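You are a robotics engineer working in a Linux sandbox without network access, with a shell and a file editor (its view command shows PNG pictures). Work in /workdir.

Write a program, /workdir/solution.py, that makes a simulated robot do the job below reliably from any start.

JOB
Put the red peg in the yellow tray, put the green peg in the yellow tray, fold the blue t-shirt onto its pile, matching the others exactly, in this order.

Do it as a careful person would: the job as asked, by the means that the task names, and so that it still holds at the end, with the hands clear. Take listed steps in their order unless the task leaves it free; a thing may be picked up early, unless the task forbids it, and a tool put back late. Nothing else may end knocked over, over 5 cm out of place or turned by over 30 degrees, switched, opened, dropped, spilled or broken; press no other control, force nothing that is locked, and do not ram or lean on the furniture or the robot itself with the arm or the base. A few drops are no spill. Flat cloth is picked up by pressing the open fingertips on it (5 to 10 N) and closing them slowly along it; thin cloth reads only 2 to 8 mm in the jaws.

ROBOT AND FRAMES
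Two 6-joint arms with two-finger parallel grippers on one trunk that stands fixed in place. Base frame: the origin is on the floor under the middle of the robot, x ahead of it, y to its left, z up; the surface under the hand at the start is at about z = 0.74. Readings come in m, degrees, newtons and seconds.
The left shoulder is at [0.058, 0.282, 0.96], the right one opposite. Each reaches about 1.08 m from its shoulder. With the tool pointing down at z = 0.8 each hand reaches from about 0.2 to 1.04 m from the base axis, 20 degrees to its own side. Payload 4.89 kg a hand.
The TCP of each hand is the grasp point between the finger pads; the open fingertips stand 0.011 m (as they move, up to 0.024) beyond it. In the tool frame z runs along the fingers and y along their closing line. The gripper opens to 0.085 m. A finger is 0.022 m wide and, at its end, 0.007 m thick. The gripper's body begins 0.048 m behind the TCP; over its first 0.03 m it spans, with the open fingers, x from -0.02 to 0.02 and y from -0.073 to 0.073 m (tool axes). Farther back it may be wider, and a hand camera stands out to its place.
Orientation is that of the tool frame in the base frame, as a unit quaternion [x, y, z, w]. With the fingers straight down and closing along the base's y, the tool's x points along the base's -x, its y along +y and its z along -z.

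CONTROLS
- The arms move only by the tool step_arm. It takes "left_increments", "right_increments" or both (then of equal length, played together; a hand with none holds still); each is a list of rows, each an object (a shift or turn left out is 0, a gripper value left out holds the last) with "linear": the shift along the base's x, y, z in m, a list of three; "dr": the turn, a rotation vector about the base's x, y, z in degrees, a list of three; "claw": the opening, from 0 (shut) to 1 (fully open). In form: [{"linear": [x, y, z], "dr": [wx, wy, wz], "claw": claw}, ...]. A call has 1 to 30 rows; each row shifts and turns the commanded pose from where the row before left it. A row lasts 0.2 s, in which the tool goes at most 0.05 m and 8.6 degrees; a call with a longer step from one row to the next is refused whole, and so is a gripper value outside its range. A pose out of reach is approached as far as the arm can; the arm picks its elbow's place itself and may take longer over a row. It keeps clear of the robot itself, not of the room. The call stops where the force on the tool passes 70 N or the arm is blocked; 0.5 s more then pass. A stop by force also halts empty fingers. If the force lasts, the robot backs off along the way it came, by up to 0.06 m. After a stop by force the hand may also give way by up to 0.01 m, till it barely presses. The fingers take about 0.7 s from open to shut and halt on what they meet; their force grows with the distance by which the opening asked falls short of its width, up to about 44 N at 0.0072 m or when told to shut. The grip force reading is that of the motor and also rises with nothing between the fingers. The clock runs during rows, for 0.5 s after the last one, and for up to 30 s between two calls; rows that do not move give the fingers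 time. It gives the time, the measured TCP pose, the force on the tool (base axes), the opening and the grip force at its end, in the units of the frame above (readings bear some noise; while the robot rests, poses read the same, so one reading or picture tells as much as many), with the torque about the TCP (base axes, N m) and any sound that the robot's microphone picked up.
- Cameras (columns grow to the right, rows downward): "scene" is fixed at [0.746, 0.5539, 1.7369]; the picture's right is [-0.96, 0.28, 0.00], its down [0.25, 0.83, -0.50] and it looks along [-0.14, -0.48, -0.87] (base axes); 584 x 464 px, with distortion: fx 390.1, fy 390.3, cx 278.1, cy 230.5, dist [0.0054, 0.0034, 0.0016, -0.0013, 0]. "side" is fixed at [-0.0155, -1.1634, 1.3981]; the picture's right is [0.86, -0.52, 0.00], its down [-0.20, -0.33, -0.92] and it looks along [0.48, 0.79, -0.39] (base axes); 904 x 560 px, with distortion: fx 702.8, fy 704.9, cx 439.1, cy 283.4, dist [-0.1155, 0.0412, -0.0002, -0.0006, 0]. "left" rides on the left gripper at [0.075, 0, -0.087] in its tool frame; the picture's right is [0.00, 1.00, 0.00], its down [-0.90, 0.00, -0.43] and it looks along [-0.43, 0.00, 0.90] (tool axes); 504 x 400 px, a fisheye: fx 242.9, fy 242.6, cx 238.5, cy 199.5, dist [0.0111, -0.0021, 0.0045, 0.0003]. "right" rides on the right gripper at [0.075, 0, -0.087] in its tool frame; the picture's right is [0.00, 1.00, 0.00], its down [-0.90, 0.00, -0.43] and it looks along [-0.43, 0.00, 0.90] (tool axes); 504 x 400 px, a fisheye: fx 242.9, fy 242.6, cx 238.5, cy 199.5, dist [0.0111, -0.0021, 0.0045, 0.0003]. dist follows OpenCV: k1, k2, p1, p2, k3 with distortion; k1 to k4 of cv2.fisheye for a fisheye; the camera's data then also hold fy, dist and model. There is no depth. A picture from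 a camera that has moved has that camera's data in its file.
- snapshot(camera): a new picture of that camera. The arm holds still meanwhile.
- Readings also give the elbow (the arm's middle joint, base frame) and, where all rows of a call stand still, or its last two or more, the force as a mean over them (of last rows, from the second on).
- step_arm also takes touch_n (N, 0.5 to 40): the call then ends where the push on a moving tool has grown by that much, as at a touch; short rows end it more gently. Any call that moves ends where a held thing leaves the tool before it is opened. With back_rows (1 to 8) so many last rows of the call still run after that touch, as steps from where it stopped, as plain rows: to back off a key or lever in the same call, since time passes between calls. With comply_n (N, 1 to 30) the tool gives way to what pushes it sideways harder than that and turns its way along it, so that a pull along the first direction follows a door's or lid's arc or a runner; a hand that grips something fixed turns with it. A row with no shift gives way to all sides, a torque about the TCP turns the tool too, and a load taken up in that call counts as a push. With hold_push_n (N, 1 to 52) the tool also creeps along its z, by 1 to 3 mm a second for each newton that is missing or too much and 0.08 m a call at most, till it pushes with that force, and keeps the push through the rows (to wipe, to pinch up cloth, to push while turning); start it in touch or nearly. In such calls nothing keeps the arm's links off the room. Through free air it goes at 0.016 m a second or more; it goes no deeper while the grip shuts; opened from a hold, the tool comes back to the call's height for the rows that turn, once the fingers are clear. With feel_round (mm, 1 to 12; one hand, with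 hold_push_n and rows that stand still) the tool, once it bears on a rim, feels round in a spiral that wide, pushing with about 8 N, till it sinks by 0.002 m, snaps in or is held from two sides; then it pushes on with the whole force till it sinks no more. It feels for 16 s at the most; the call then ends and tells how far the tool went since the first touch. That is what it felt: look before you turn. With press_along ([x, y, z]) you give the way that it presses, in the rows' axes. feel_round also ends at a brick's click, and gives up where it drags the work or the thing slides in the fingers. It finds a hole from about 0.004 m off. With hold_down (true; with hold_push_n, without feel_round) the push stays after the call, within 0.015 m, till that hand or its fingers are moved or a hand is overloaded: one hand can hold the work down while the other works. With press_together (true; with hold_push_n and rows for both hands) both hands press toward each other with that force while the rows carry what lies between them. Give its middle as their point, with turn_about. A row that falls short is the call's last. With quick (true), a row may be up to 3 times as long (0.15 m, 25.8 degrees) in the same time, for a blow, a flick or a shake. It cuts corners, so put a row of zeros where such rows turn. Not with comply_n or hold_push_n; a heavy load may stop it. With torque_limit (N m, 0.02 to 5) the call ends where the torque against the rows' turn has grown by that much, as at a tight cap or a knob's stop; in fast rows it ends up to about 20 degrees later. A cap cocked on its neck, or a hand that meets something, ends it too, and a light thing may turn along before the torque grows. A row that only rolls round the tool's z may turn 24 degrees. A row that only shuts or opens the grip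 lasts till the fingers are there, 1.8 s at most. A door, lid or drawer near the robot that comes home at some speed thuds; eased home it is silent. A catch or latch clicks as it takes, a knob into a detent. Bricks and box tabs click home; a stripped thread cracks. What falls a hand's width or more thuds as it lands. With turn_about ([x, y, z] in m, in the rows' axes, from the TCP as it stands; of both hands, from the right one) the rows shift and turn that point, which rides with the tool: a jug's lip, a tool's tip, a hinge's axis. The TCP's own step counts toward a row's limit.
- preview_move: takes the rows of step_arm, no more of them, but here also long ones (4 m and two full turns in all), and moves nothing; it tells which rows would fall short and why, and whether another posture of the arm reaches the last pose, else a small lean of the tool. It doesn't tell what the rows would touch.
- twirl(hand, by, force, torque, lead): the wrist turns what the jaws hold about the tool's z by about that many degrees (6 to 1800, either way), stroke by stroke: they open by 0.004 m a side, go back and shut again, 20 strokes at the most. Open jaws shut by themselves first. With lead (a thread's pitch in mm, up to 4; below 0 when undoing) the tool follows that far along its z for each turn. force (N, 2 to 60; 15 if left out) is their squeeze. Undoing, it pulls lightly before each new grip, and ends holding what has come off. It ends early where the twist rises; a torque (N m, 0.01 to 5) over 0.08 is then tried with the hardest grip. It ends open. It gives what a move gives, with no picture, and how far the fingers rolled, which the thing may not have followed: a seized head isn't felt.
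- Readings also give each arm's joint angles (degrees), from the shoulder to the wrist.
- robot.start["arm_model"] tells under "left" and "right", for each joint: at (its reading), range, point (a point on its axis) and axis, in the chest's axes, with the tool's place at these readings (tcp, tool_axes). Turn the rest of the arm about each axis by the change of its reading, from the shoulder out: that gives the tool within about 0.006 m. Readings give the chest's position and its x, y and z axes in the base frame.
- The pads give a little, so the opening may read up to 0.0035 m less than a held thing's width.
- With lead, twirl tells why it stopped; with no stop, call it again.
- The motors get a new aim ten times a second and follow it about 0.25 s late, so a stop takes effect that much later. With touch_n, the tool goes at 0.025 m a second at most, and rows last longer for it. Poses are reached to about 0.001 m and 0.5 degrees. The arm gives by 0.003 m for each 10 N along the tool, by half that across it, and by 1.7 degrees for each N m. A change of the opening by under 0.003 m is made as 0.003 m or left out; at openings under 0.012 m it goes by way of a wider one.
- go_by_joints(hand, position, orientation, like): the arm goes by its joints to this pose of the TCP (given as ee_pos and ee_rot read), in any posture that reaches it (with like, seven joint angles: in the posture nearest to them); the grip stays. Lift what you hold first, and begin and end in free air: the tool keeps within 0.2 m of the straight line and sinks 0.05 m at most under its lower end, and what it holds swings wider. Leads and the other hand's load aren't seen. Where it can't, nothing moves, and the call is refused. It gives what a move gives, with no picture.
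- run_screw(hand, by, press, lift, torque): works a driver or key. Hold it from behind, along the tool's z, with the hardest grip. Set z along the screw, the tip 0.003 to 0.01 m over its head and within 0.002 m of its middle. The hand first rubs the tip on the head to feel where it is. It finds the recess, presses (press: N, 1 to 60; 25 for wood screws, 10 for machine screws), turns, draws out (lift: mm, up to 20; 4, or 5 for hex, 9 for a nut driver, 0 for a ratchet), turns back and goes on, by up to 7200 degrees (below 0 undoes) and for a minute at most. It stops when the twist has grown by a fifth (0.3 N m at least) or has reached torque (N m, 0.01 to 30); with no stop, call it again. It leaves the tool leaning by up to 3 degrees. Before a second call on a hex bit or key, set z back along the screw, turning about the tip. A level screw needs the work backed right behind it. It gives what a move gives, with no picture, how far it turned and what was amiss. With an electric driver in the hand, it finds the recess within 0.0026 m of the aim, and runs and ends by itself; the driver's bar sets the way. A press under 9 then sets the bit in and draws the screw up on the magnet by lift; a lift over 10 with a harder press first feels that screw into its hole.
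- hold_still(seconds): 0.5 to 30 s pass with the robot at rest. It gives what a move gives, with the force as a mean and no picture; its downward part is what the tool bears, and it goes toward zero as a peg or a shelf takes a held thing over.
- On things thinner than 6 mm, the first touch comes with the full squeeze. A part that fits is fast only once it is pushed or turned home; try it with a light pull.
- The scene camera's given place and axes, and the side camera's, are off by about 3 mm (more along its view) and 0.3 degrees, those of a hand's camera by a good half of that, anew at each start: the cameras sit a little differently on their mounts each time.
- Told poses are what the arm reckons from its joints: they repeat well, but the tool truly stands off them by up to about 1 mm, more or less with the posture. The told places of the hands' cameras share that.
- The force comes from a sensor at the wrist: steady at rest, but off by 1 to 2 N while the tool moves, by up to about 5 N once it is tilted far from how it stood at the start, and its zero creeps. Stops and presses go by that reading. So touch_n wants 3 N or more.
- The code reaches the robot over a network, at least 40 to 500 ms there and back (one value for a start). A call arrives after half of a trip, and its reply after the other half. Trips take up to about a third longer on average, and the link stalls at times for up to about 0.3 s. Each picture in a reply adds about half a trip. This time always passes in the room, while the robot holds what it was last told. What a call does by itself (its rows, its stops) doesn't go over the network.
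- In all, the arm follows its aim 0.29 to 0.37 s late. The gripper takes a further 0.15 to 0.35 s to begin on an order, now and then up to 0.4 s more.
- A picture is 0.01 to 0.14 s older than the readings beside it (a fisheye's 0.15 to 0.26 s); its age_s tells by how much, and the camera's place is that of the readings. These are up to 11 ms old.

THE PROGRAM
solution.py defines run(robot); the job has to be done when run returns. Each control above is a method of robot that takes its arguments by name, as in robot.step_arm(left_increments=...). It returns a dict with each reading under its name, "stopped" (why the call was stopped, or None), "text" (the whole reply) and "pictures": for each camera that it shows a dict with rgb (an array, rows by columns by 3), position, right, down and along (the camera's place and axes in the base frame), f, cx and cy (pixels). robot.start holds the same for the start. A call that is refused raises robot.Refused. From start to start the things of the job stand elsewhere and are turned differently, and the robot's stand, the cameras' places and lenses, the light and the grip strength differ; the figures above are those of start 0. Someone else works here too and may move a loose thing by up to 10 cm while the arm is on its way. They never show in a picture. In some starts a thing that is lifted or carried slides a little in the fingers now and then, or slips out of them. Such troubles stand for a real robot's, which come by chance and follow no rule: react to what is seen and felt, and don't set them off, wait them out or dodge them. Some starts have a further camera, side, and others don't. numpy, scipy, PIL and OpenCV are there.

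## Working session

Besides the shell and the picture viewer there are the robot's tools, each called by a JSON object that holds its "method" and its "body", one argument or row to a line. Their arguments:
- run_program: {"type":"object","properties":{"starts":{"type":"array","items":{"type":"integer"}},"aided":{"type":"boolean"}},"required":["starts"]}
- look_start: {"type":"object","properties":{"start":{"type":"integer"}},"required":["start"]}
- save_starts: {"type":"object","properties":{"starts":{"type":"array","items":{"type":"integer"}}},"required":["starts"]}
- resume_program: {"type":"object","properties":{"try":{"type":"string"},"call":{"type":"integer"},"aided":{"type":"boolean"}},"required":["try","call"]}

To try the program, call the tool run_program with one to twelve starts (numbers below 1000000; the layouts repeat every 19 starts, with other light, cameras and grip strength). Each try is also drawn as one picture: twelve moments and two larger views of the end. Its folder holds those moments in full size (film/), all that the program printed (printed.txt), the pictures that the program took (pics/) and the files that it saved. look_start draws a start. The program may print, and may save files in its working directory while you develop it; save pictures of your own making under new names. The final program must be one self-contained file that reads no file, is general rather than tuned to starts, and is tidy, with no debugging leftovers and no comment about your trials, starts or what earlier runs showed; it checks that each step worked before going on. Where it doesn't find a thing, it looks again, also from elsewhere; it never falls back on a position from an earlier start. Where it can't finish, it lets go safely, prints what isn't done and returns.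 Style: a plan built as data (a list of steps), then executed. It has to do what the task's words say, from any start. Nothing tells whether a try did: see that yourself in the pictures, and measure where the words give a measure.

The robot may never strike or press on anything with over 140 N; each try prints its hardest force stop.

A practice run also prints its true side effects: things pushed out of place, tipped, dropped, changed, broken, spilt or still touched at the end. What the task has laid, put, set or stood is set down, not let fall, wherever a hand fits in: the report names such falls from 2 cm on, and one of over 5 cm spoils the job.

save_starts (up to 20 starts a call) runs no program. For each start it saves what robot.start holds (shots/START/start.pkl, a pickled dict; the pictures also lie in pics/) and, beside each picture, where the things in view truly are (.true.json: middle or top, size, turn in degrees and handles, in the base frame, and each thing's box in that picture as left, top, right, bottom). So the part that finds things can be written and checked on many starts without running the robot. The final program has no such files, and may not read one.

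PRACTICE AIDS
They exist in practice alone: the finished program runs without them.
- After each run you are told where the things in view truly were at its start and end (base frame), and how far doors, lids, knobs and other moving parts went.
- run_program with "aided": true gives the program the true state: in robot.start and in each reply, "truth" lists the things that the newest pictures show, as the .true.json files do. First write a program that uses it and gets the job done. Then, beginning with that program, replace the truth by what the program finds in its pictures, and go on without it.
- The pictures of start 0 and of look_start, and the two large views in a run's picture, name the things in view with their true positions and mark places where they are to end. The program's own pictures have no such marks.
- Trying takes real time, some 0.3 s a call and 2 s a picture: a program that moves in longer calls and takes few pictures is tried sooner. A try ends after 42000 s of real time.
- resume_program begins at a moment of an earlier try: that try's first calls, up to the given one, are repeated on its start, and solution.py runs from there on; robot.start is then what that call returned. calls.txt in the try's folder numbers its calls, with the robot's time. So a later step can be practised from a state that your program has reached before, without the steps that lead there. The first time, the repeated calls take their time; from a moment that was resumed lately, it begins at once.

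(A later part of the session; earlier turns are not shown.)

```bash
cd /workdir; mkdir -p dev tmp; cat > dev/montage0.py <<'E'
import pickle, cv2, numpy as np, json
ims=[]
for s in range(19):
    d=pickle.load(open(f'shots/{s}/start.pkl','rb'))
    im=d['pictures']['scene']['rgb'][:,:,::-1].copy()
    print(s, im.shape, list(d['pictures']), d['pictures']['scene']['position'], d['left_ee_pos'], d['right_ee_pos'], d['chest position'])
    im=cv2.resize(im,(584,464))
    cv2.putText(im,str(s),(5,25),0,1,(0,0,255),2)
    ims.append(im)
    for t in json.load(open(f'shots/{s}/pics/000_scene.true.json'))['things']:
        t.pop('box',None); print('    ',t)
ims.append(ims[0]*0)
ims+= [ims[0]*0]*4
for k in range(4):
    a=ims[k*6:k*6+6]
    cv2.imwrite(f'tmp/m{k}.png',np.vstack([np.hstack(a[:3]),np.hstack(a[3:])]))
E
python3 dev/montage0.py; python3 -m pip list 2>/dev/null; ls $(python3 -c "import numpy,os;print(os.path.dirname(os.path.dirname(numpy.__file__)))"); python3 --version
```

```text
0 (464, 584, 3) ['scene', 'right', 'left', 'side'] [0.746  0.5539 1.7369] [0.5833, 0.2762, 1.0553] [0.5493, -0.1131, 0.9994] [-0.0001, -0.0001, 0.9601]
     {'name': 'red peg', 'centre': [0.707, 0.401, 0.748], 'size': [0.074, 0.021, 0.016], 'yaw': 88.0, 'tilt': 0, 'foot_top_z': [0.74, 0.756]}
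     {'name': 'peg tray', 'top': [0.78, -0.44, 0.744], 'size': [0.12, 0.1], 'yaw': -90.0}
     {'name': 'green peg', 'centre': [0.77, 0.426, 0.748], 'size': [0.074, 0.021, 0.016], 'yaw': 123.0, 'tilt': 0, 'foot_top_z': [0.74, 0.756]}
     {'name': 'blue t-shirt', 'centre': [0.582, 0.017, 0.749], 'corners': [[0.539, 0.346, 0.741], [0.384, 0.19, 0.751], [0.52, -0.224, 0.771], [0.74, -0.204, 0.75]], 'top_z': 0.796, 'own_corners': [[0.611, -0.001, 0.767], [0.553, 0.109, 0.75], [0.649, -0.08, 0.771], [0.55, 0.338, 0.741]], 'lies_open': 0.43, 'neck': [0.744, 0.006, 0.742]}
     {'name': 'folded blue t-shirt', 'centre': [0.514, -0.444, 0.769], 'size': [0.286, 0.372, 0.02], 'yaw': -88.0, 'tilt': 0, 'foot_top_z': [0.76, 0.779]}
     {'name': 'folded blue t-shirt', 'centre': [0.532, -0.449, 0.749], 'size': [0.286, 0.372, 0.02], 'yaw': -91.0, 'tilt': 0, 'foot_top_z': [0.736, 0.762]}
1 (464, 584, 3) ['scene', 'right', 'left', 'side'] [ 0.2246 -0.5337  1.7291] [0.5542, 0.4231, 1.0335] [0.6349, -0.1128, 1.0017] [0.0, -0.0, 0.9598]
     {'name': 'red peg', 'centre': [0.635, 0.483, 0.748], 'size': [0.074, 0.021, 0.016], 'yaw': 136.0, 'tilt': 0, 'foot_top_z': [0.74, 0.756]}
     {'name': 'peg tray', 'top': [0.73, -0.39, 0.744], 'size': [0.12, 0.1], 'yaw': -90.0}
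     {'name': 'green peg', 'centre': [0.414, 0.593, 0.748], 'size': [0.074, 0.021, 0.016], 'yaw': 102.0, 'tilt': 0, 'foot_top_z': [0.74, 0.756]}
     {'name': 'blue t-shirt', 'centre': [0.478, 0.073, 0.749], 'corners': [[0.522, 0.402, 0.741], [0.374, 0.334, 0.745], [0.356, -0.144, 0.771], [0.574, -0.182, 0.75]], 'top_z': 0.796, 'own_corners': [[0.502, 0.048, 0.767], [0.474, 0.169, 0.75], [0.518, -0.038, 0.771], [0.531, 0.392, 0.741]], 'lies_open': 0.44, 'neck': [0.633, 0.021, 0.742]}
     {'name': 'yellow tray', 'centre': [0.73, -0.39, 0.755], 'size': [0.13, 0.11, 0.03], 'yaw': -90.0, 'tilt': 0, 'foot_top_z': [0.74, 0.77]}
     {'name': 'folded blue t-shirt', 'centre': [0.471, -0.409, 0.769], 'size': [0.286, 0.372, 0.02], 'yaw': -87.0, 'tilt': 0, 'foot_top_z': [0.76, 0.779]}
     {'name': 'folded blue t-shirt', 'centre': [0.488, -0.413, 0.749], 'size': [0.286, 0.372, 0.02], 'yaw': -89.0, 'tilt': 0, 'foot_top_z': [0.736, 0.762]}
2 (464, 584, 3) ['scene', 'right', 'left', 'side'] [-0.0313 -1.1003  1.5561] [0.6604, 0.2168, 1.0445] [0.6306, -0.4029, 0.9814] [-0.0001, 0.0001, 0.96]
     {'name': 'red peg', 'centre': [0.622, 0.29, 0.748], 'size': [0.074, 0.021, 0.016], 'yaw': -162.0, 'tilt': 0, 'foot_top_z': [0.74, 0.756]}
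     {'name': 'peg tray', 'top': [0.83, -0.54, 0.744], 'size': [0.12, 0.1], 'yaw': -90.0}
     {'name': 'green peg', 'centre': [0.883, 0.214, 0.748], 'size': [0.074, 0.021, 0.016], 'yaw': -105.0, 'tilt': 0, 'foot_top_z': [0.74, 0.756]}
     {'name': 'blue t-shirt', 'centre': [0.601, -0.088, 0.749], 'corners': [[0.468, 0.139, 0.751], [0.466, -0.297, 0.771], [0.681, -0.348, 0.75], [0.664, 0.238, 0.741]], 'top_z': 0.796, 'own_corners': [[0.623, -0.114, 0.767], [0.602, 0.009, 0.75], [0.634, -0.201, 0.771], [0.672, 0.227, 0.741]], 'lies_open': 0.43, 'neck': [0.751, -0.149, 0.742]}
     {'name': 'folded blue t-shirt', 'centre': [0.56, -0.574, 0.769], 'size': [0.286, 0.372, 0.02], 'yaw': -86.0, 'tilt': 0, 'foot_top_z': [0.76, 0.779]}
     {'name': 'folded blue t-shirt', 'centre': [0.576, -0.578, 0.749], 'size': [0.286, 0.372, 0.02], 'yaw': -89.0, 'tilt': 0, 'foot_top_z': [0.736, 0.762]}
     {'name': 'yellow tray', 'centre': [0.83, -0.54, 0.755], 'size': [0.13, 0.11, 0.03], 'yaw': -90.0, 'tilt': 0, 'foot_top_z': [0.74, 0.77]}
3 (464, 584, 3) ['scene', 'right', 'left', 'side'] [ 0.837  -0.8114  1.5298] [0.6826, 0.2748, 1.0169] [0.6434, -0.2224, 1.0585] [0.0, -0.0001, 0.96]
     {'name': 'red peg', 'centre': [0.677, 0.299, 0.748], 'size': [0.074, 0.021, 0.016], 'yaw': 116.0, 'tilt': 0, 'foot_top_z': [0.74, 0.756]}
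     {'name': 'peg tray', 'top': [0.78, -0.49, 0.744], 'size': [0.12, 0.1], 'yaw': -90.0}
     {'name': 'green peg', 'centre': [0.838, 0.257, 0.748], 'size': [0.074, 0.021, 0.016], 'yaw': 95.0, 'tilt': 0, 'foot_top_z': [0.74, 0.756]}
     {'name': 'blue t-shirt', 'centre': [0.521, -0.057, 0.749], 'corners': [[0.533, 0.274, 0.741], [0.354, 0.146, 0.751], [0.42, -0.285, 0.771], [0.64, -0.302, 0.75]], 'top_z': 0.796, 'own_corners': [[0.547, -0.08, 0.767], [0.507, 0.038, 0.75], [0.571, -0.164, 0.771], [0.543, 0.265, 0.741]], 'lies_open': 0.44, 'neck': [0.679, -0.095, 0.742]}
     {'name': 'folded blue t-shirt', 'centre': [0.522, -0.486, 0.769], 'size': [0.286, 0.372, 0.02], 'yaw': -89.0, 'tilt': 0, 'foot_top_z': [0.76, 0.779]}
     {'name': 'folded blue t-shirt', 'centre': [0.54, -0.493, 0.749], 'size': [0.286, 0.372, 0.02], 'yaw': -91.0, 'tilt': 0, 'foot_top_z': [0.736, 0.762]}
     {'name': 'yellow tray', 'centre': [0.78, -0.49, 0.755], 'size': [0.13, 0.11, 0.03], 'yaw': -90.0, 'tilt': 0, 'foot_top_z': [0.74, 0.77]}
4 (464, 584, 3) ['scene', 'right', 'left', 'side'] [0.9149 0.6497 1.6277] [0.614, 0.2305, 0.9871] [0.5113, -0.2296, 1.0512] [-0.0, -0.0002, 0.96]
     {'name': 'red peg', 'centre': [0.721, 0.437, 0.748], 'size': [0.074, 0.021, 0.016], 'yaw': 94.0, 'tilt': 0, 'foot_top_z': [0.74, 0.756]}
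     {'name': 'peg tray', 'top': [0.88, -0.49, 0.744], 'size': [0.12, 0.1], 'yaw': -90.0}
     {'name': 'green peg', 'centre': [0.907, 0.302, 0.748], 'size': [0.074, 0.021, 0.016], 'yaw': -121.0, 'tilt': 0, 'foot_top_z': [0.74, 0.756]}
     {'name': 'blue t-shirt', 'centre': [0.64, -0.028, 0.749], 'corners': [[0.69, 0.299, 0.741], [0.497, 0.193, 0.751], [0.513, -0.243, 0.771], [0.73, -0.285, 0.75]], 'top_z': 0.796, 'own_corners': [[0.663, -0.054, 0.767], [0.637, 0.068, 0.75], [0.677, -0.141, 0.771], [0.698, 0.289, 0.741]], 'lies_open': 0.44, 'neck': [0.793, -0.084, 0.742]}
     {'name': 'folded blue t-shirt', 'centre': [0.611, -0.525, 0.769], 'size': [0.286, 0.372, 0.02], 'yaw': -91.0, 'tilt': 0, 'foot_top_z': [0.76, 0.779]}
     {'name': 'folded blue t-shirt', 'centre': [0.628, -0.534, 0.749], 'size': [0.286, 0.372, 0.02], 'yaw': -94.0, 'tilt': 0, 'foot_top_z': [0.736, 0.762]}
5 (464, 584, 3) ['scene', 'right', 'left', 'side'] [0.9083 0.6344 1.4756] [0.5296, 0.1836, 1.0345] [0.5749, -0.2494, 1.0378] [-0.0001, -0.0002, 0.96]
     {'name': 'red peg', 'centre': [0.693, 0.313, 0.748], 'size': [0.074, 0.021, 0.016], 'yaw': 23.0, 'tilt': 0, 'foot_top_z': [0.74, 0.756]}
     {'name': 'peg tray', 'top': [0.78, -0.49, 0.744], 'size': [0.12, 0.1], 'yaw': -90.0}
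     {'name': 'green peg', 'centre': [0.818, 0.288, 0.748], 'size': [0.074, 0.021, 0.016], 'yaw': -155.0, 'tilt': 0, 'foot_top_z': [0.74, 0.756]}
     {'name': 'blue t-shirt', 'centre': [0.5, -0.032, 0.749], 'corners': [[0.49, 0.299, 0.741], [0.355, 0.208, 0.746], [0.415, -0.266, 0.771], [0.636, -0.268, 0.75]], 'top_z': 0.796, 'own_corners': [[0.528, -0.053, 0.767], [0.48, 0.062, 0.75], [0.558, -0.136, 0.771], [0.5, 0.29, 0.741]], 'lies_open': 0.44, 'neck': [0.661, -0.059, 0.742]}
     {'name': 'folded blue t-shirt', 'centre': [0.517, -0.503, 0.769], 'size': [0.286, 0.372, 0.02], 'yaw': -85.0, 'tilt': 0, 'foot_top_z': [0.76, 0.779]}
     {'name': 'folded blue t-shirt', 'centre': [0.534, -0.504, 0.749], 'size': [0.286, 0.372, 0.02], 'yaw': -87.0, 'tilt': 0, 'foot_top_z': [0.736, 0.762]}
     {'name': 'yellow tray', 'centre': [0.78, -0.49, 0.755], 'size': [0.13, 0.11, 0.03], 'yaw': -90.0, 'tilt': 0, 'foot_top_z': [0.74, 0.77]}
6 (464, 584, 3) ['scene', 'right', 'left', 'side'] [ 1.0207 -0.8494  1.4059] [0.5288, 0.1851, 1.0115] [0.6328, -0.2013, 1.064] [-0.0003, -0.0001, 0.9599]
     {'name': 'red peg', 'centre': [0.74, 0.283, 0.748], 'size': [0.074, 0.021, 0.016], 'yaw': 111.0, 'tilt': 0, 'foot_top_z': [0.74, 0.756]}
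     {'name': 'peg tray', 'top': [0.88, -0.49, 0.744], 'size': [0.12, 0.1], 'yaw': -90.0}
     {'name': 'green peg', 'centre': [0.548, 0.339, 0.748], 'size': [0.074, 0.021, 0.016], 'yaw': 91.0, 'tilt': 0, 'foot_top_z': [0.74, 0.756]}
     {'name': 'blue t-shirt', 'centre': [0.641, -0.023, 0.749], 'corners': [[0.531, 0.217, 0.751], [0.486, -0.219, 0.771], [0.696, -0.29, 0.751], [0.721, 0.3, 0.757]], 'top_z': 0.796, 'own_corners': [[0.661, -0.052, 0.767], [0.652, 0.073, 0.75], [0.662, -0.139, 0.771], [0.735, 0.278, 0.761]], 'lies_open': 0.44, 'neck': [0.786, -0.1, 0.742]}
     {'name': 'folded blue t-shirt', 'centre': [0.612, -0.467, 0.769], 'size': [0.286, 0.372, 0.02], 'yaw': -92.0, 'tilt': 0, 'foot_top_z': [0.76, 0.779]}
     {'name': 'folded blue t-shirt', 'centre': [0.628, -0.479, 0.749], 'size': [0.286, 0.372, 0.02], 'yaw': -95.0, 'tilt': 0, 'foot_top_z': [0.736, 0.762]}
7 (464, 584, 3) ['scene', 'right', 'left', 'side'] [0.9368 0.5362 1.8157] [0.4187, 0.592, 0.9974] [0.5624, -0.2825, 1.0122] [0.0002, 0.0, 0.96]
     {'name': 'red peg', 'centre': [0.708, 0.305, 0.748], 'size': [0.074, 0.021, 0.016], 'yaw': 26.0, 'tilt': 0, 'foot_top_z': [0.74, 0.756]}
     {'name': 'peg tray', 'top': [0.83, -0.54, 0.744], 'size': [0.12, 0.1], 'yaw': -90.0}
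     {'name': 'green peg', 'centre': [0.868, 0.243, 0.748], 'size': [0.074, 0.021, 0.016], 'yaw': -21.0, 'tilt': 0, 'foot_top_z': [0.74, 0.756]}
     {'name': 'blue t-shirt', 'centre': [0.571, -0.107, 0.749], 'corners': [[0.583, 0.224, 0.741], [0.404, 0.096, 0.751], [0.47, -0.335, 0.771], [0.69, -0.352, 0.75]], 'top_z': 0.796, 'own_corners': [[0.597, -0.13, 0.767], [0.557, -0.012, 0.75], [0.621, -0.214, 0.771], [0.593, 0.215, 0.741]], 'lies_open': 0.44, 'neck': [0.729, -0.145, 0.742]}
     {'name': 'folded blue t-shirt', 'centre': [0.569, -0.564, 0.769], 'size': [0.286, 0.372, 0.02], 'yaw': -89.0, 'tilt': 0, 'foot_top_z': [0.76, 0.779]}
     {'name': 'folded blue t-shirt', 'centre': [0.587, -0.571, 0.749], 'size': [0.286, 0.372, 0.02], 'yaw': -92.0, 'tilt': 0, 'foot_top_z': [0.736, 0.762]}
8 (464, 584, 3) ['scene', 'right', 'left', 'side'] [ 0.2243 -0.9272  1.433 ] [0.6126, 0.1608, 1.0885] [0.688, -0.3675, 1.0206] [0.0001, -0.0002, 0.96]
     {'name': 'red peg', 'centre': [0.882, 0.234, 0.748], 'size': [0.074, 0.021, 0.016], 'yaw': -48.0, 'tilt': 0, 'foot_top_z': [0.74, 0.756]}
     {'name': 'peg tray', 'top': [0.83, -0.54, 0.744], 'size': [0.12, 0.1], 'yaw': -90.0}
     {'name': 'green peg', 'centre': [0.742, 0.202, 0.748], 'size': [0.074, 0.021, 0.016], 'yaw': -61.0, 'tilt': 0, 'foot_top_z': [0.74, 0.756]}
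     {'name': 'blue t-shirt', 'centre': [0.569, -0.093, 0.749], 'corners': [[0.597, 0.238, 0.741], [0.412, 0.119, 0.751], [0.456, -0.315, 0.771], [0.676, -0.343, 0.75]], 'top_z': 0.796, 'own_corners': [[0.593, -0.117, 0.767], [0.56, 0.003, 0.75], [0.614, -0.202, 0.771], [0.606, 0.228, 0.741]], 'lies_open': 0.44, 'neck': [0.725, -0.138, 0.742]}
     {'name': 'folded blue t-shirt', 'centre': [0.564, -0.543, 0.769], 'size': [0.286, 0.372, 0.02], 'yaw': -86.0, 'tilt': 0, 'foot_top_z': [0.76, 0.779]}
     {'name': 'folded blue t-shirt', 'centre': [0.581, -0.546, 0.749], 'size': [0.286, 0.372, 0.02], 'yaw': -89.0, 'tilt': 0, 'foot_top_z': [0.736, 0.762]}
     {'name': 'yellow tray', 'centre': [0.83, -0.54, 0.755], 'size': [0.13, 0.11, 0.03], 'yaw': -90.0, 'tilt': 0, 'foot_top_z': [0.74, 0.77]}
9 (464, 584, 3) ['scene', 'right', 'left', 'side'] [0.9861 0.5572 1.5962] [0.6709, 0.3131, 1.0391] [0.6424, -0.2449, 1.0197] [-0.0001, 0.0001, 0.96]
     {'name': 'red peg', 'centre': [0.679, 0.383, 0.748], 'size': [0.074, 0.021, 0.016], 'yaw': 59.0, 'tilt': 0, 'foot_top_z': [0.74, 0.756]}
     {'name': 'peg tray', 'top': [0.83, -0.49, 0.744], 'size': [0.12, 0.1], 'yaw': -90.0}
     {'name': 'green peg', 'centre': [0.528, 0.368, 0.748], 'size': [0.074, 0.021, 0.016], 'yaw': 20.0, 'tilt': 0, 'foot_top_z': [0.74, 0.756]}
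     {'name': 'blue t-shirt', 'centre': [0.555, -0.041, 0.749], 'corners': [[0.552, 0.291, 0.741], [0.38, 0.155, 0.751], [0.464, -0.273, 0.771], [0.685, -0.28, 0.75]], 'top_z': 0.796, 'own_corners': [[0.582, -0.063, 0.767], [0.537, 0.054, 0.75], [0.61, -0.146, 0.771], [0.562, 0.282, 0.741]], 'lies_open': 0.44, 'neck': [0.715, -0.071, 0.742]}
     {'name': 'folded blue t-shirt', 'centre': [0.56, -0.519, 0.769], 'size': [0.286, 0.372, 0.02], 'yaw': -87.0, 'tilt': 0, 'foot_top_z': [0.76, 0.779]}
     {'name': 'folded blue t-shirt', 'centre': [0.577, -0.522, 0.749], 'size': [0.286, 0.372, 0.02], 'yaw': -89.0, 'tilt': 0, 'foot_top_z': [0.736, 0.762]}
     {'name': 'yellow tray', 'centre': [0.83, -0.49, 0.755], 'size': [0.13, 0.11, 0.03], 'yaw': -90.0, 'tilt': 0, 'foot_top_z': [0.74, 0.77]}
10 (464, 584, 3) ['scene', 'right', 'left', 'side'] [ 0.9017 -0.7163  1.5701] [0.5623, 0.2632, 1.0037] [0.5481, -0.1187, 1.0562] [0.0, 0.0002, 0.9602]
     {'name': 'red peg', 'centre': [0.671, 0.507, 0.748], 'size': [0.074, 0.021, 0.016], 'yaw': 14.0, 'tilt': 0, 'foot_top_z': [0.74, 0.756]}
     {'name': 'peg tray', 'top': [0.83, -0.44, 0.744], 'size': [0.12, 0.1], 'yaw': -90.0}
     {'name': 'green peg', 'centre': [0.694, 0.271, 0.748], 'size': [0.074, 0.021, 0.016], 'yaw': -95.0, 'tilt': 0, 'foot_top_z': [0.74, 0.756]}
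     {'name': 'blue t-shirt', 'centre': [0.551, -0.007, 0.749], 'corners': [[0.563, 0.324, 0.741], [0.385, 0.197, 0.751], [0.449, -0.235, 0.771], [0.67, -0.252, 0.75]], 'top_z': 0.796, 'own_corners': [[0.577, -0.03, 0.767], [0.537, 0.088, 0.75], [0.601, -0.115, 0.771], [0.573, 0.315, 0.741]], 'lies_open': 0.44, 'neck': [0.709, -0.045, 0.742]}
     {'name': 'folded blue t-shirt', 'centre': [0.57, -0.424, 0.769], 'size': [0.286, 0.372, 0.02], 'yaw': -88.0, 'tilt': 0, 'foot_top_z': [0.76, 0.779]}
     {'name': 'folded blue t-shirt', 'centre': [0.588, -0.43, 0.749], 'size': [0.286, 0.372, 0.02], 'yaw': -91.0, 'tilt': 0, 'foot_top_z': [0.736, 0.762]}
11 (464, 584, 3) ['scene', 'right', 'left', 'side'] [0.6945 0.6186 1.6001] [0.5207, 0.2073, 1.0747] [0.6549, -0.2501, 1.0034] [-0.0002, -0.0, 0.96]
     {'name': 'red peg', 'centre': [0.466, 0.327, 0.748], 'size': [0.074, 0.021, 0.016], 'yaw': 95.0, 'tilt': 0, 'foot_top_z': [0.74, 0.756]}
     {'name': 'peg tray', 'top': [0.78, -0.49, 0.744], 'size': [0.12, 0.1], 'yaw': -90.0}
     {'name': 'green peg', 'centre': [0.744, 0.33, 0.748], 'size': [0.074, 0.021, 0.016], 'yaw': 52.0, 'tilt': 0, 'foot_top_z': [0.74, 0.756]}
     {'name': 'blue t-shirt', 'centre': [0.568, -0.033, 0.749], 'corners': [[0.44, 0.197, 0.751], [0.427, -0.239, 0.771], [0.641, -0.295, 0.75], [0.638, 0.291, 0.741]], 'top_z': 0.796, 'own_corners': [[0.589, -0.06, 0.767], [0.571, 0.063, 0.75], [0.598, -0.147, 0.771], [0.646, 0.28, 0.741]], 'lies_open': 0.43, 'neck': [0.717, -0.098, 0.742]}
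     {'name': 'yellow tray', 'centre': [0.78, -0.49, 0.755], 'size': [0.13, 0.11, 0.03], 'yaw': -90.0, 'tilt': 0, 'foot_top_z': [0.74, 0.77]}
     {'name': 'folded blue t-shirt', 'centre': [0.513, -0.527, 0.769], 'size': [0.286, 0.372, 0.02], 'yaw': -89.0, 'tilt': 0, 'foot_top_z': [0.76, 0.779]}
     {'name': 'folded blue t-shirt', 'centre': [0.531, -0.534, 0.749], 'size': [0.286, 0.372, 0.02], 'yaw': -92.0, 'tilt': 0, 'foot_top_z': [0.736, 0.762]}
12 (464, 584, 3) ['scene', 'right', 'left', 'side'] [0.9104 0.6453 1.5348] [0.6293, 0.4194, 1.0528] [0.6728, -0.2163, 1.0135] [-0.0, -0.0001, 0.9601]
     {'name': 'red peg', 'centre': [0.496, 0.402, 0.748], 'size': [0.074, 0.021, 0.016], 'yaw': 129.0, 'tilt': 0, 'foot_top_z': [0.74, 0.756]}
     {'name': 'peg tray', 'top': [0.78, -0.44, 0.744], 'size': [0.12, 0.1], 'yaw': -90.0}
     {'name': 'green peg', 'centre': [0.67, 0.395, 0.748], 'size': [0.074, 0.021, 0.016], 'yaw': 140.0, 'tilt': 0, 'foot_top_z': [0.74, 0.756]}
     {'name': 'blue t-shirt', 'centre': [0.521, -0.007, 0.749], 'corners': [[0.533, 0.324, 0.741], [0.354, 0.196, 0.751], [0.42, -0.235, 0.771], [0.64, -0.252, 0.75]], 'top_z': 0.796, 'own_corners': [[0.547, -0.03, 0.767], [0.507, 0.088, 0.75], [0.571, -0.114, 0.771], [0.543, 0.315, 0.741]], 'lies_open': 0.44, 'neck': [0.679, -0.045, 0.742]}
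     {'name': 'yellow tray', 'centre': [0.78, -0.44, 0.755], 'size': [0.13, 0.11, 0.03], 'yaw': -90.0, 'tilt': 0, 'foot_top_z': [0.74, 0.77]}
     {'name': 'folded blue t-shirt', 'centre': [0.508, -0.448, 0.769], 'size': [0.286, 0.372, 0.02], 'yaw': -90.0, 'tilt': 0, 'foot_top_z': [0.76, 0.779]}
     {'name': 'folded blue t-shirt', 'centre': [0.525, -0.456, 0.749], 'size': [0.286, 0.372, 0.02], 'yaw': -93.0, 'tilt': 0, 'foot_top_z': [0.736, 0.762]}
13 (464, 584, 3) ['scene', 'right', 'left', 'side'] [0.9576 0.4269 1.6996] [0.6236, 0.166, 1.0386] [0.6751, -0.3368, 0.9975] [-0.0001, 0.0, 0.96]
     {'name': 'red peg', 'centre': [0.645, 0.343, 0.748], 'size': [0.074, 0.021, 0.016], 'yaw': 84.0, 'tilt': 0, 'foot_top_z': [0.74, 0.756]}
     {'name': 'peg tray', 'top': [0.83, -0.59, 0.744], 'size': [0.12, 0.1], 'yaw': -90.0}
     {'name': 'green peg', 'centre': [0.756, 0.233, 0.748], 'size': [0.074, 0.021, 0.016], 'yaw': 161.0, 'tilt': 0, 'foot_top_z': [0.74, 0.756]}
     {'name': 'blue t-shirt', 'centre': [0.54, -0.15, 0.749], 'corners': [[0.568, 0.181, 0.741], [0.383, 0.062, 0.751], [0.427, -0.372, 0.771], [0.647, -0.4, 0.75]], 'top_z': 0.796, 'own_corners': [[0.564, -0.174, 0.767], [0.531, -0.054, 0.75], [0.585, -0.259, 0.771], [0.577, 0.171, 0.741]], 'lies_open': 0.44, 'neck': [0.696, -0.195, 0.742]}
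     {'name': 'folded blue t-shirt', 'centre': [0.572, -0.586, 0.769], 'size': [0.286, 0.372, 0.02], 'yaw': -89.0, 'tilt': 0, 'foot_top_z': [0.76, 0.779]}
     {'name': 'folded blue t-shirt', 'centre': [0.59, -0.593, 0.749], 'size': [0.286, 0.372, 0.02], 'yaw': -91.0, 'tilt': 0, 'foot_top_z': [0.736, 0.762]}
     {'name': 'yellow tray', 'centre': [0.83, -0.59, 0.755], 'size': [0.13, 0.11, 0.03], 'yaw': -90.0, 'tilt': 0, 'foot_top_z': [0.74, 0.77]}
14 (464, 584, 3) ['scene', 'right', 'left', 'side'] [ 1.0863 -0.7139  1.6744] [0.6528, 0.2386, 1.0697] [0.5346, -0.316, 1.016] [-0.0001, 0.0, 0.96]
     {'name': 'red peg', 'centre': [0.818, 0.352, 0.748], 'size': [0.074, 0.021, 0.016], 'yaw': -67.0, 'tilt': 0, 'foot_top_z': [0.74, 0.756]}
     {'name': 'peg tray', 'top': [0.93, -0.59, 0.744], 'size': [0.12, 0.1], 'yaw': -90.0}
     {'name': 'green peg', 'centre': [0.791, 0.211, 0.748], 'size': [0.074, 0.021, 0.016], 'yaw': 152.0, 'tilt': 0, 'foot_top_z': [0.74, 0.756]}
     {'name': 'blue t-shirt', 'centre': [0.671, -0.157, 0.749], 'corners': [[0.683, 0.174, 0.741], [0.504, 0.046, 0.751], [0.57, -0.385, 0.771], [0.79, -0.402, 0.75]], 'top_z': 0.796, 'own_corners': [[0.697, -0.18, 0.767], [0.657, -0.062, 0.75], [0.721, -0.264, 0.771], [0.693, 0.165, 0.741]], 'lies_open': 0.44, 'neck': [0.829, -0.195, 0.742]}
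     {'name': 'folded blue t-shirt', 'centre': [0.664, -0.576, 0.769], 'size': [0.286, 0.372, 0.02], 'yaw': -88.0, 'tilt': 0, 'foot_top_z': [0.76, 0.779]}
     {'name': 'folded blue t-shirt', 'centre': [0.682, -0.582, 0.749], 'size': [0.286, 0.372, 0.02], 'yaw': -91.0, 'tilt': 0, 'foot_top_z': [0.736, 0.762]}
15 (464, 584, 3) ['scene', 'right', 'left', 'side'] [ 0.9154 -0.8723  1.4314] [0.6049, 0.2688, 1.0054] [0.5405, -0.1492, 1.0598] [-0.0, -0.0, 0.9602]
     {'name': 'red peg', 'centre': [0.572, 0.375, 0.748], 'size': [0.074, 0.021, 0.016], 'yaw': -71.0, 'tilt': 0, 'foot_top_z': [0.74, 0.756]}
     {'name': 'peg tray', 'top': [0.78, -0.49, 0.744], 'size': [0.12, 0.1], 'yaw': -90.0}
     {'name': 'green peg', 'centre': [0.788, 0.386, 0.748], 'size': [0.074, 0.021, 0.016], 'yaw': 78.0, 'tilt': 0, 'foot_top_z': [0.74, 0.756]}
     {'name': 'blue t-shirt', 'centre': [0.509, -0.037, 0.749], 'corners': [[0.539, 0.294, 0.741], [0.354, 0.175, 0.751], [0.396, -0.259, 0.771], [0.616, -0.287, 0.75]], 'top_z': 0.796, 'own_corners': [[0.534, -0.061, 0.767], [0.501, 0.059, 0.75], [0.554, -0.146, 0.771], [0.548, 0.284, 0.741]], 'lies_open': 0.44, 'neck': [0.666, -0.082, 0.742]}
16 (464, 584, 3) ['scene', 'right', 'left', 'side'] [ 0.1669 -0.5677  1.677 ] [0.6354, 0.3021, 1.0165] [0.6886, -0.3503, 1.0431] [0.0002, 0.0, 0.96]
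     {'name': 'red peg', 'centre': [0.656, 0.27, 0.748], 'size': [0.074, 0.021, 0.016], 'yaw': 175.0, 'tilt': 0, 'foot_top_z': [0.74, 0.756]}
     {'name': 'peg tray', 'top': [0.88, -0.54, 0.744], 'size': [0.12, 0.1], 'yaw': -90.0}
     {'name': 'green peg', 'centre': [0.849, 0.316, 0.748], 'size': [0.074, 0.021, 0.016], 'yaw': 49.0, 'tilt': 0, 'foot_top_z': [0.74, 0.756]}
     {'name': 'blue t-shirt', 'centre': [0.621, -0.107, 0.749], 'corners': [[0.633, 0.224, 0.741], [0.454, 0.096, 0.751], [0.52, -0.335, 0.771], [0.74, -0.352, 0.75]], 'top_z': 0.796, 'own_corners': [[0.647, -0.13, 0.767], [0.607, -0.012, 0.75], [0.671, -0.214, 0.771], [0.643, 0.215, 0.741]], 'lies_open': 0.44, 'neck': [0.779, -0.145, 0.742]}
     {'name': 'folded blue t-shirt', 'centre': [0.616, -0.575, 0.769], 'size': [0.286, 0.372, 0.02], 'yaw': -87.0, 'tilt': 0, 'foot_top_z': [0.76, 0.779]}
     {'name': 'folded blue t-shirt', 'centre': [0.632, -0.578, 0.749], 'size': [0.286, 0.372, 0.02], 'yaw': -89.0, 'tilt': 0, 'foot_top_z': [0.736, 0.762]}
     {'name': 'yellow tray', 'centre': [0.88, -0.54, 0.755], 'size': [0.13, 0.11, 0.03], 'yaw': -90.0, 'tilt': 0, 'foot_top_z': [0.74, 0.77]}
17 (464, 584, 3) ['scene', 'right', 'left', 'side'] [ 0.9104 -0.7606  1.4717] [0.6657, 0.36, 0.9785] [0.5363, -0.1652, 1.0339] [-0.0001, 0.0001, 0.9599]
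     {'name': 'red peg', 'centre': [0.526, 0.402, 0.748], 'size': [0.074, 0.021, 0.016], 'yaw': 40.0, 'tilt': 0, 'foot_top_z': [0.74, 0.756]}
     {'name': 'peg tray', 'top': [0.78, -0.44, 0.744], 'size': [0.12, 0.1], 'yaw': -90.0}
     {'name': 'green peg', 'centre': [0.637, 0.355, 0.748], 'size': [0.074, 0.021, 0.016], 'yaw': -42.0, 'tilt': 0, 'foot_top_z': [0.74, 0.756]}
     {'name': 'blue t-shirt', 'centre': [0.476, 0.002, 0.749], 'corners': [[0.487, 0.342, 0.742], [0.315, 0.211, 0.751], [0.368, -0.223, 0.771], [0.587, -0.246, 0.75]], 'top_z': 0.796, 'own_corners': [[0.501, -0.022, 0.767], [0.465, 0.098, 0.75], [0.522, -0.106, 0.771], [0.507, 0.323, 0.741]], 'lies_open': 0.44, 'neck': [0.633, -0.04, 0.742]}
     {'name': 'folded blue t-shirt', 'centre': [0.52, -0.443, 0.769], 'size': [0.286, 0.372, 0.02], 'yaw': -88.0, 'tilt': 0, 'foot_top_z': [0.76, 0.779]}
     {'name': 'folded blue t-shirt', 'centre': [0.537, -0.448, 0.749], 'size': [0.286, 0.372, 0.02], 'yaw': -90.0, 'tilt': 0, 'foot_top_z': [0.736, 0.762]}
18 (464, 584, 3) ['scene', 'right', 'left', 'side'] [0.8442 0.6735 1.5566] [0.5907, 0.3514, 1.016] [0.6296, -0.1287, 1.0618] [0.0, -0.0001, 0.9602]
     {'name': 'red peg', 'centre': [0.535, 0.333, 0.748], 'size': [0.074, 0.021, 0.016], 'yaw': -24.0, 'tilt': 0, 'foot_top_z': [0.74, 0.756]}
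     {'name': 'peg tray', 'top': [0.73, -0.44, 0.744], 'size': [0.12, 0.1], 'yaw': -90.0}
     {'name': 'green peg', 'centre': [0.518, 0.434, 0.748], 'size': [0.074, 0.021, 0.016], 'yaw': -91.0, 'tilt': 0, 'foot_top_z': [0.74, 0.756]}
     {'name': 'blue t-shirt', 'centre': [0.471, -0.007, 0.749], 'corners': [[0.483, 0.324, 0.741], [0.304, 0.196, 0.751], [0.37, -0.235, 0.771], [0.59, -0.252, 0.75]], 'top_z': 0.796, 'own_corners': [[0.497, -0.03, 0.767], [0.457, 0.088, 0.75], [0.521, -0.114, 0.771], [0.493, 0.315, 0.741]], 'lies_open': 0.44, 'neck': [0.629, -0.045, 0.742]}
OpenGL
PIL
__pycache__
absl
absl_py-2.2.2.dist-info
etils
etils-1.12.0.dist-info
fsspec
fsspec-2024.12.0.dist-info
glfw
glfw-2.10.0.dist-info
importlib_resources
importlib_resources-6.4.4.dist-info
mujoco
mujoco-3.10.0.dist-info
mujoco.libs
numpy
numpy-2.3.5.dist-info
numpy.libs
pillow-12.3.0.dist-info
pillow.libs
pyopengl-3.1.10.dist-info
scipy
scipy-1.16.1.dist-info
scipy.libs
typing_extensions-4.15.0.dist-info
typing_extensions.py
zipp
zipp-3.21.0.dist-info
Python 3.13.15
```

View /workdir/tmp/m0.png

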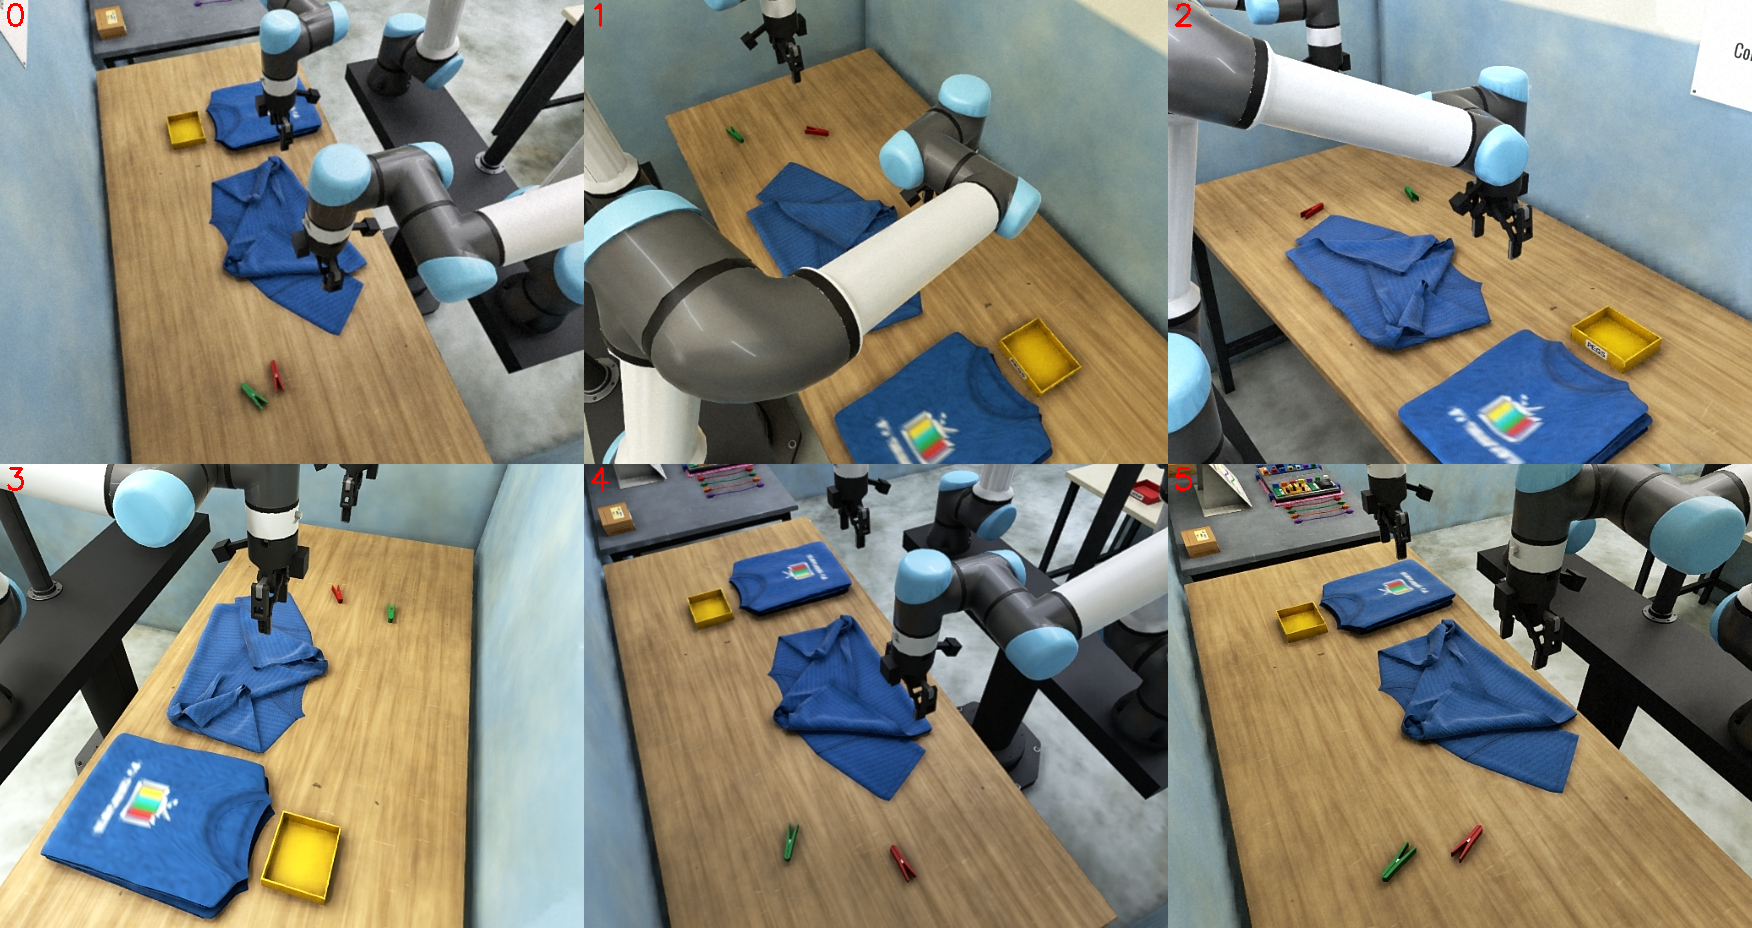

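View /workdir/tmp/m1.png

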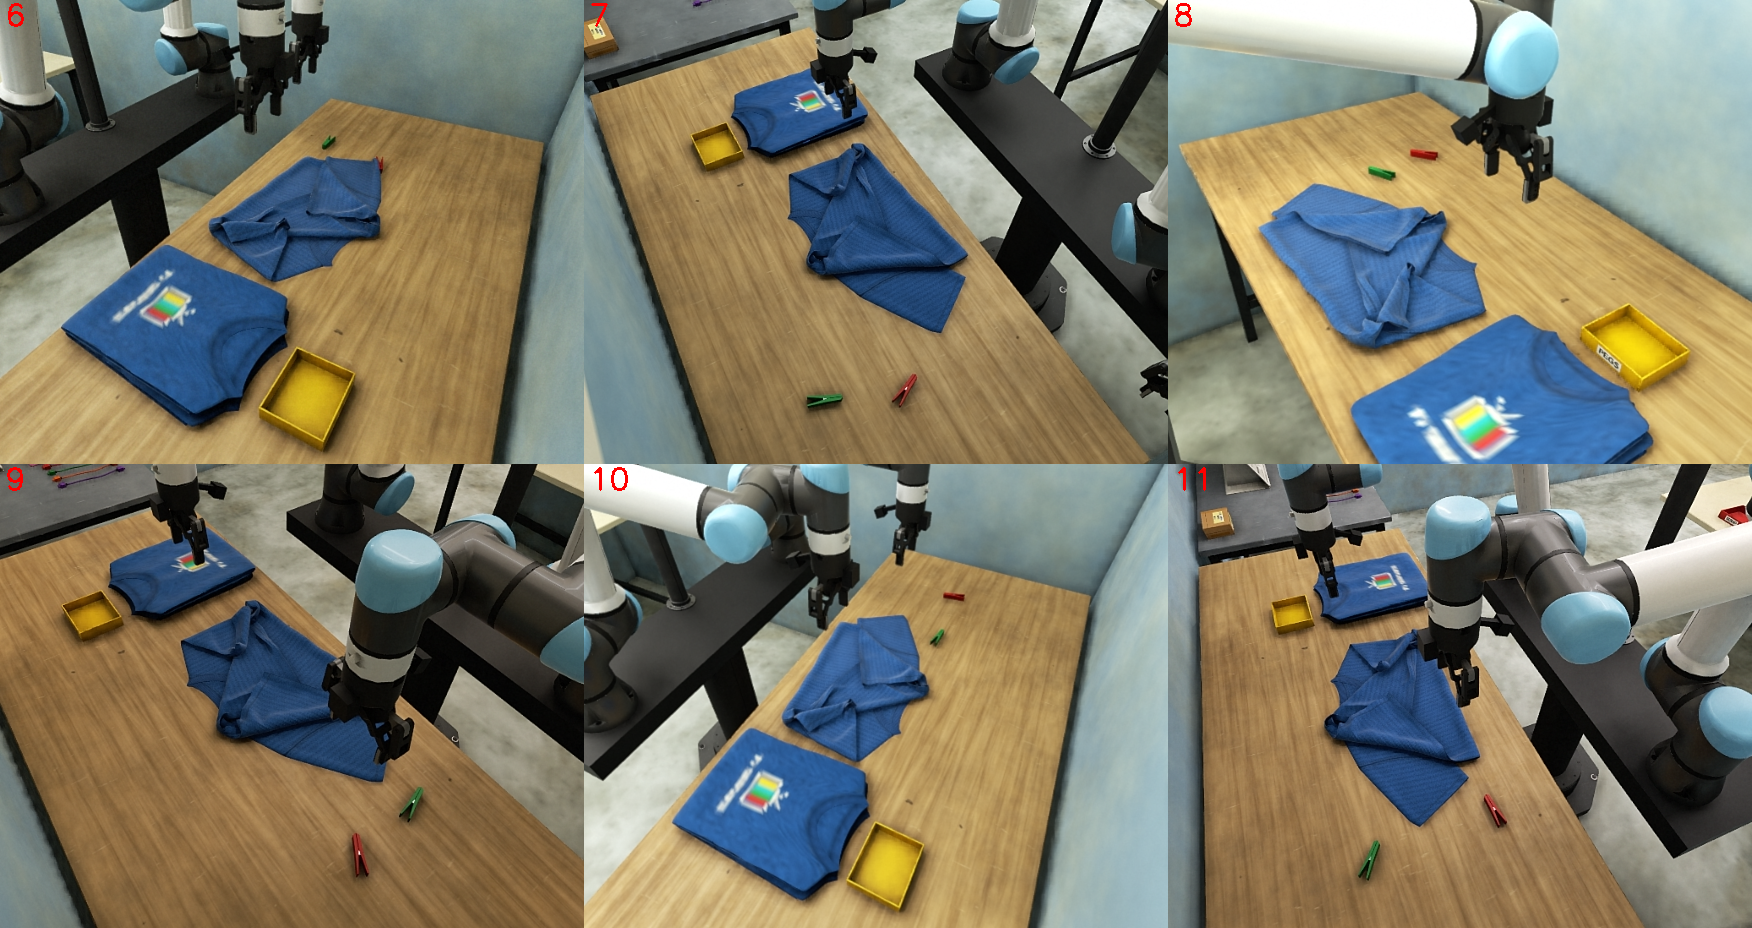

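View /workdir/tmp/m2.png

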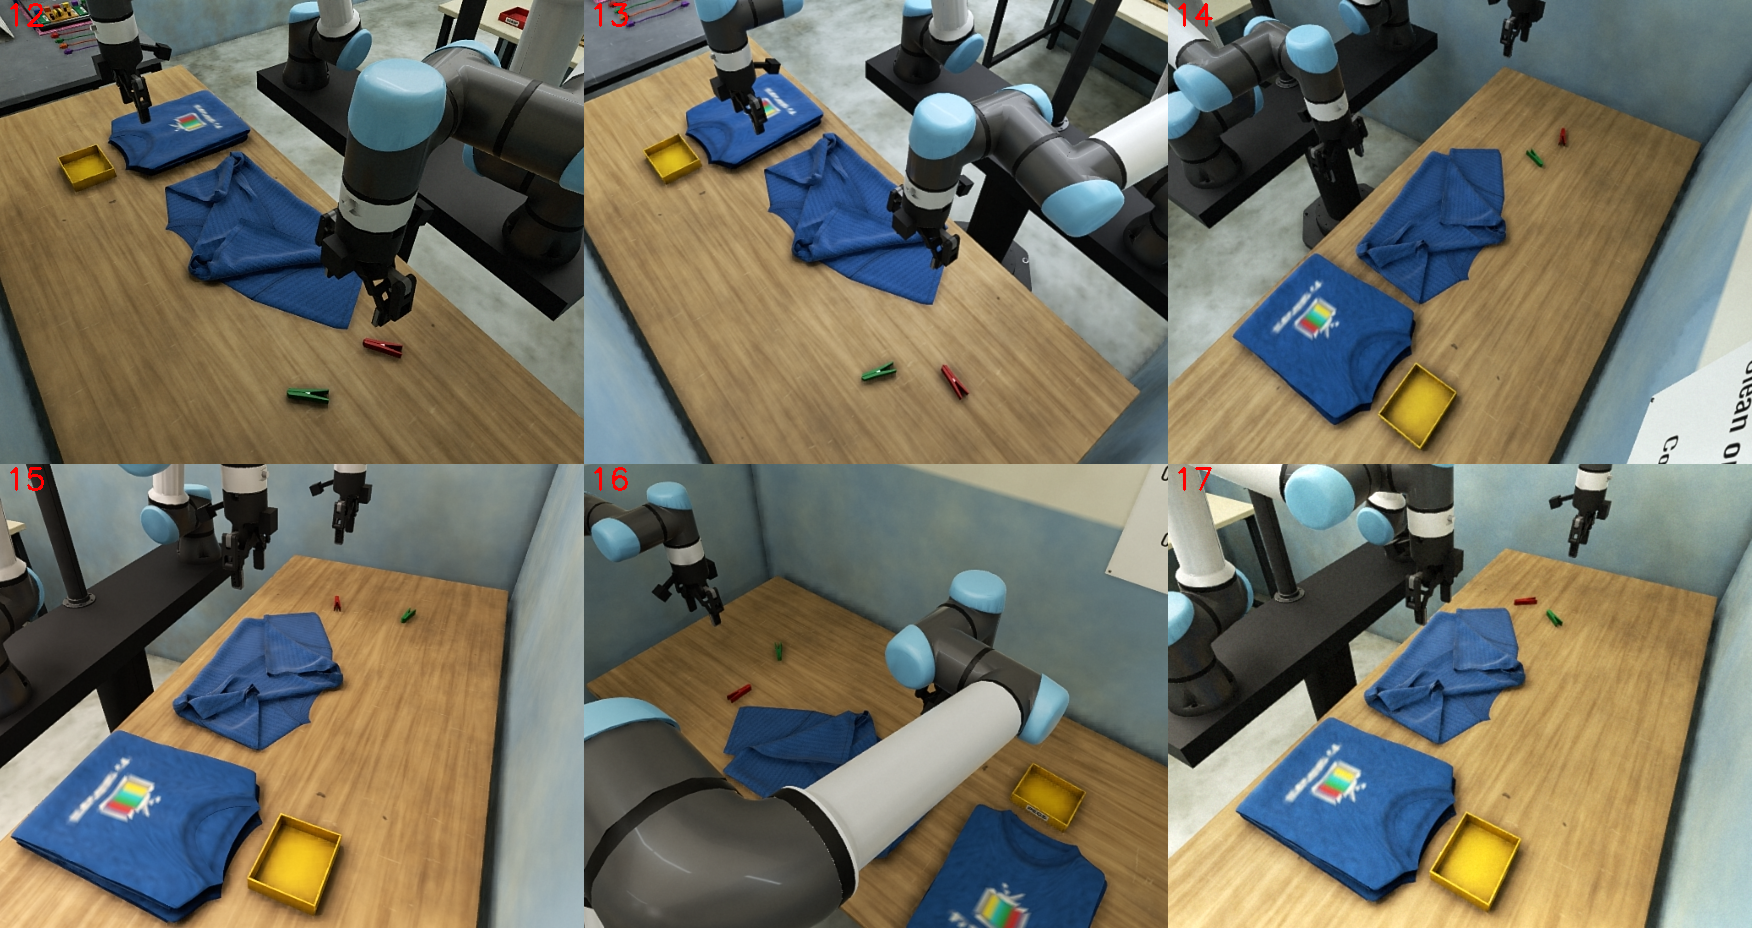

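```bash
cd /workdir; cat > dev/geo.py <<'E'
import numpy as np, cv2, json, pickle
def project(pic, P):
    P=np.asarray(P,float); d=P-np.asarray(pic['position'])
    x=d@np.asarray(pic['right']); y=d@np.asarray(pic['down']); z=d@np.asarray(pic['along'])
    k=np.asarray(pic.get('dist',np.zeros(5))); fy=pic.get('fy',pic['f'])
    if pic.get('model')=='fisheye':
        r=np.hypot(x,y); th=np.arctan2(r,z); t2=th*th
        s=th*(1+t2*(k[0]+t2*(k[1]+t2*(k[2]+t2*k[3]))))/np.maximum(r,1e-9)
        u,v=x*s,y*s; ok=th<1.2
    else:
        zz=np.maximum(z,1e-3); a,b=x/zz,y/zz; r2=a*a+b*b; g=1+r2*(k[0]+r2*(k[1]+r2*k[4]))
        u=a*g+2*k[2]*a*b+k[3]*(r2+2*a*a); v=b*g+k[2]*(r2+2*b*b)+2*k[3]*a*b; ok=(z>0.01)&(r2<1.3)
    return np.where(ok,u*pic['f']+pic['cx'],-1e3), np.where(ok,v*fy+pic['cy'],-1e3)
def ortho(pic,z=0.745,x=(0.2,1.2),y=(-1.0,1.0),res=0.002):
    xs=np.arange(x[1],x[0],-res); ys=np.arange(y[1],y[0],-res)
    X,Y=np.meshgrid(xs,ys,indexing='ij')
    u,v=project(pic,np.dstack([X,Y,np.full_like(X,z)]))
    return cv2.remap(np.ascontiguousarray(pic['rgb'][:,:,::-1]),u.astype('f4'),v.astype('f4'),cv2.INTER_CUBIC)
def grid(im,x=(0.2,1.2),y=(-1.0,1.0),res=0.002,step=0.1):
    im=im.copy(); ov=im.copy()
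    for a in np.arange(np.ceil(x[0]/step)*step,x[1],step):
        r=int(round((x[1]-a)/res)); cv2.line(ov,(0,r),(im.shape[1],r),(255,255,255),1)
    for b in np.arange(np.ceil(y[0]/step)*step,y[1],step):
        c=int(round((y[1]-b)/res)); cv2.line(ov,(c,0),(c,im.shape[0]),(255,255,255),1)
    im=cv2.addWeighted(im,0.75,ov,0.25,0)
    for a in np.arange(np.ceil(x[0]/step)*step,x[1],step):
        r=int(round((x[1]-a)/res)); cv2.putText(im,'%.1f'%a,(2,r-2),0,0.4,(0,255,255),1)
    for b in np.arange(np.ceil(y[0]/step)*step,y[1],step):
        c=int(round((y[1]-b)/res)); cv2.putText(im,'%.1f'%b,(c+2,12),0,0.4,(0,255,255),1)
    return im
def load(png):
    p=json.load(open(png[:-4]+'.json')); p['rgb']=cv2.imread(png)[:,:,::-1]; return p
def start(s): return pickle.load(open(f'/workdir/shots/{s}/start.pkl','rb'))
E
python3 - <<'E'
import sys; sys.path.insert(0,'dev')
from geo import *
a=[]
for s,c in [(7,'scene'),(14,'scene')]:
    a.append(grid(ortho(start(s)['pictures'][c],0.74,y=(-1.3,0.9),res=0.002),y=(-1.3,0.9)))
cv2.imwrite('tmp/a.png',np.vstack(a))
k=dict(x=(0.33,0.8),y=(-0.4,0.28),res=0.0006)
im=ortho(start(7)['pictures']['right'],0.75,**k)
k=dict(x=(0.33,0.8),y=(-0.3,0.38),res=0.0006)
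im=ortho(start(0)['pictures']['right'],0.75,**k)
im=np.clip(im*1.4,0,255).astype('u1')
cv2.imwrite('tmp/b.png',grid(im,**k))
E
```

```text
(no output)
```

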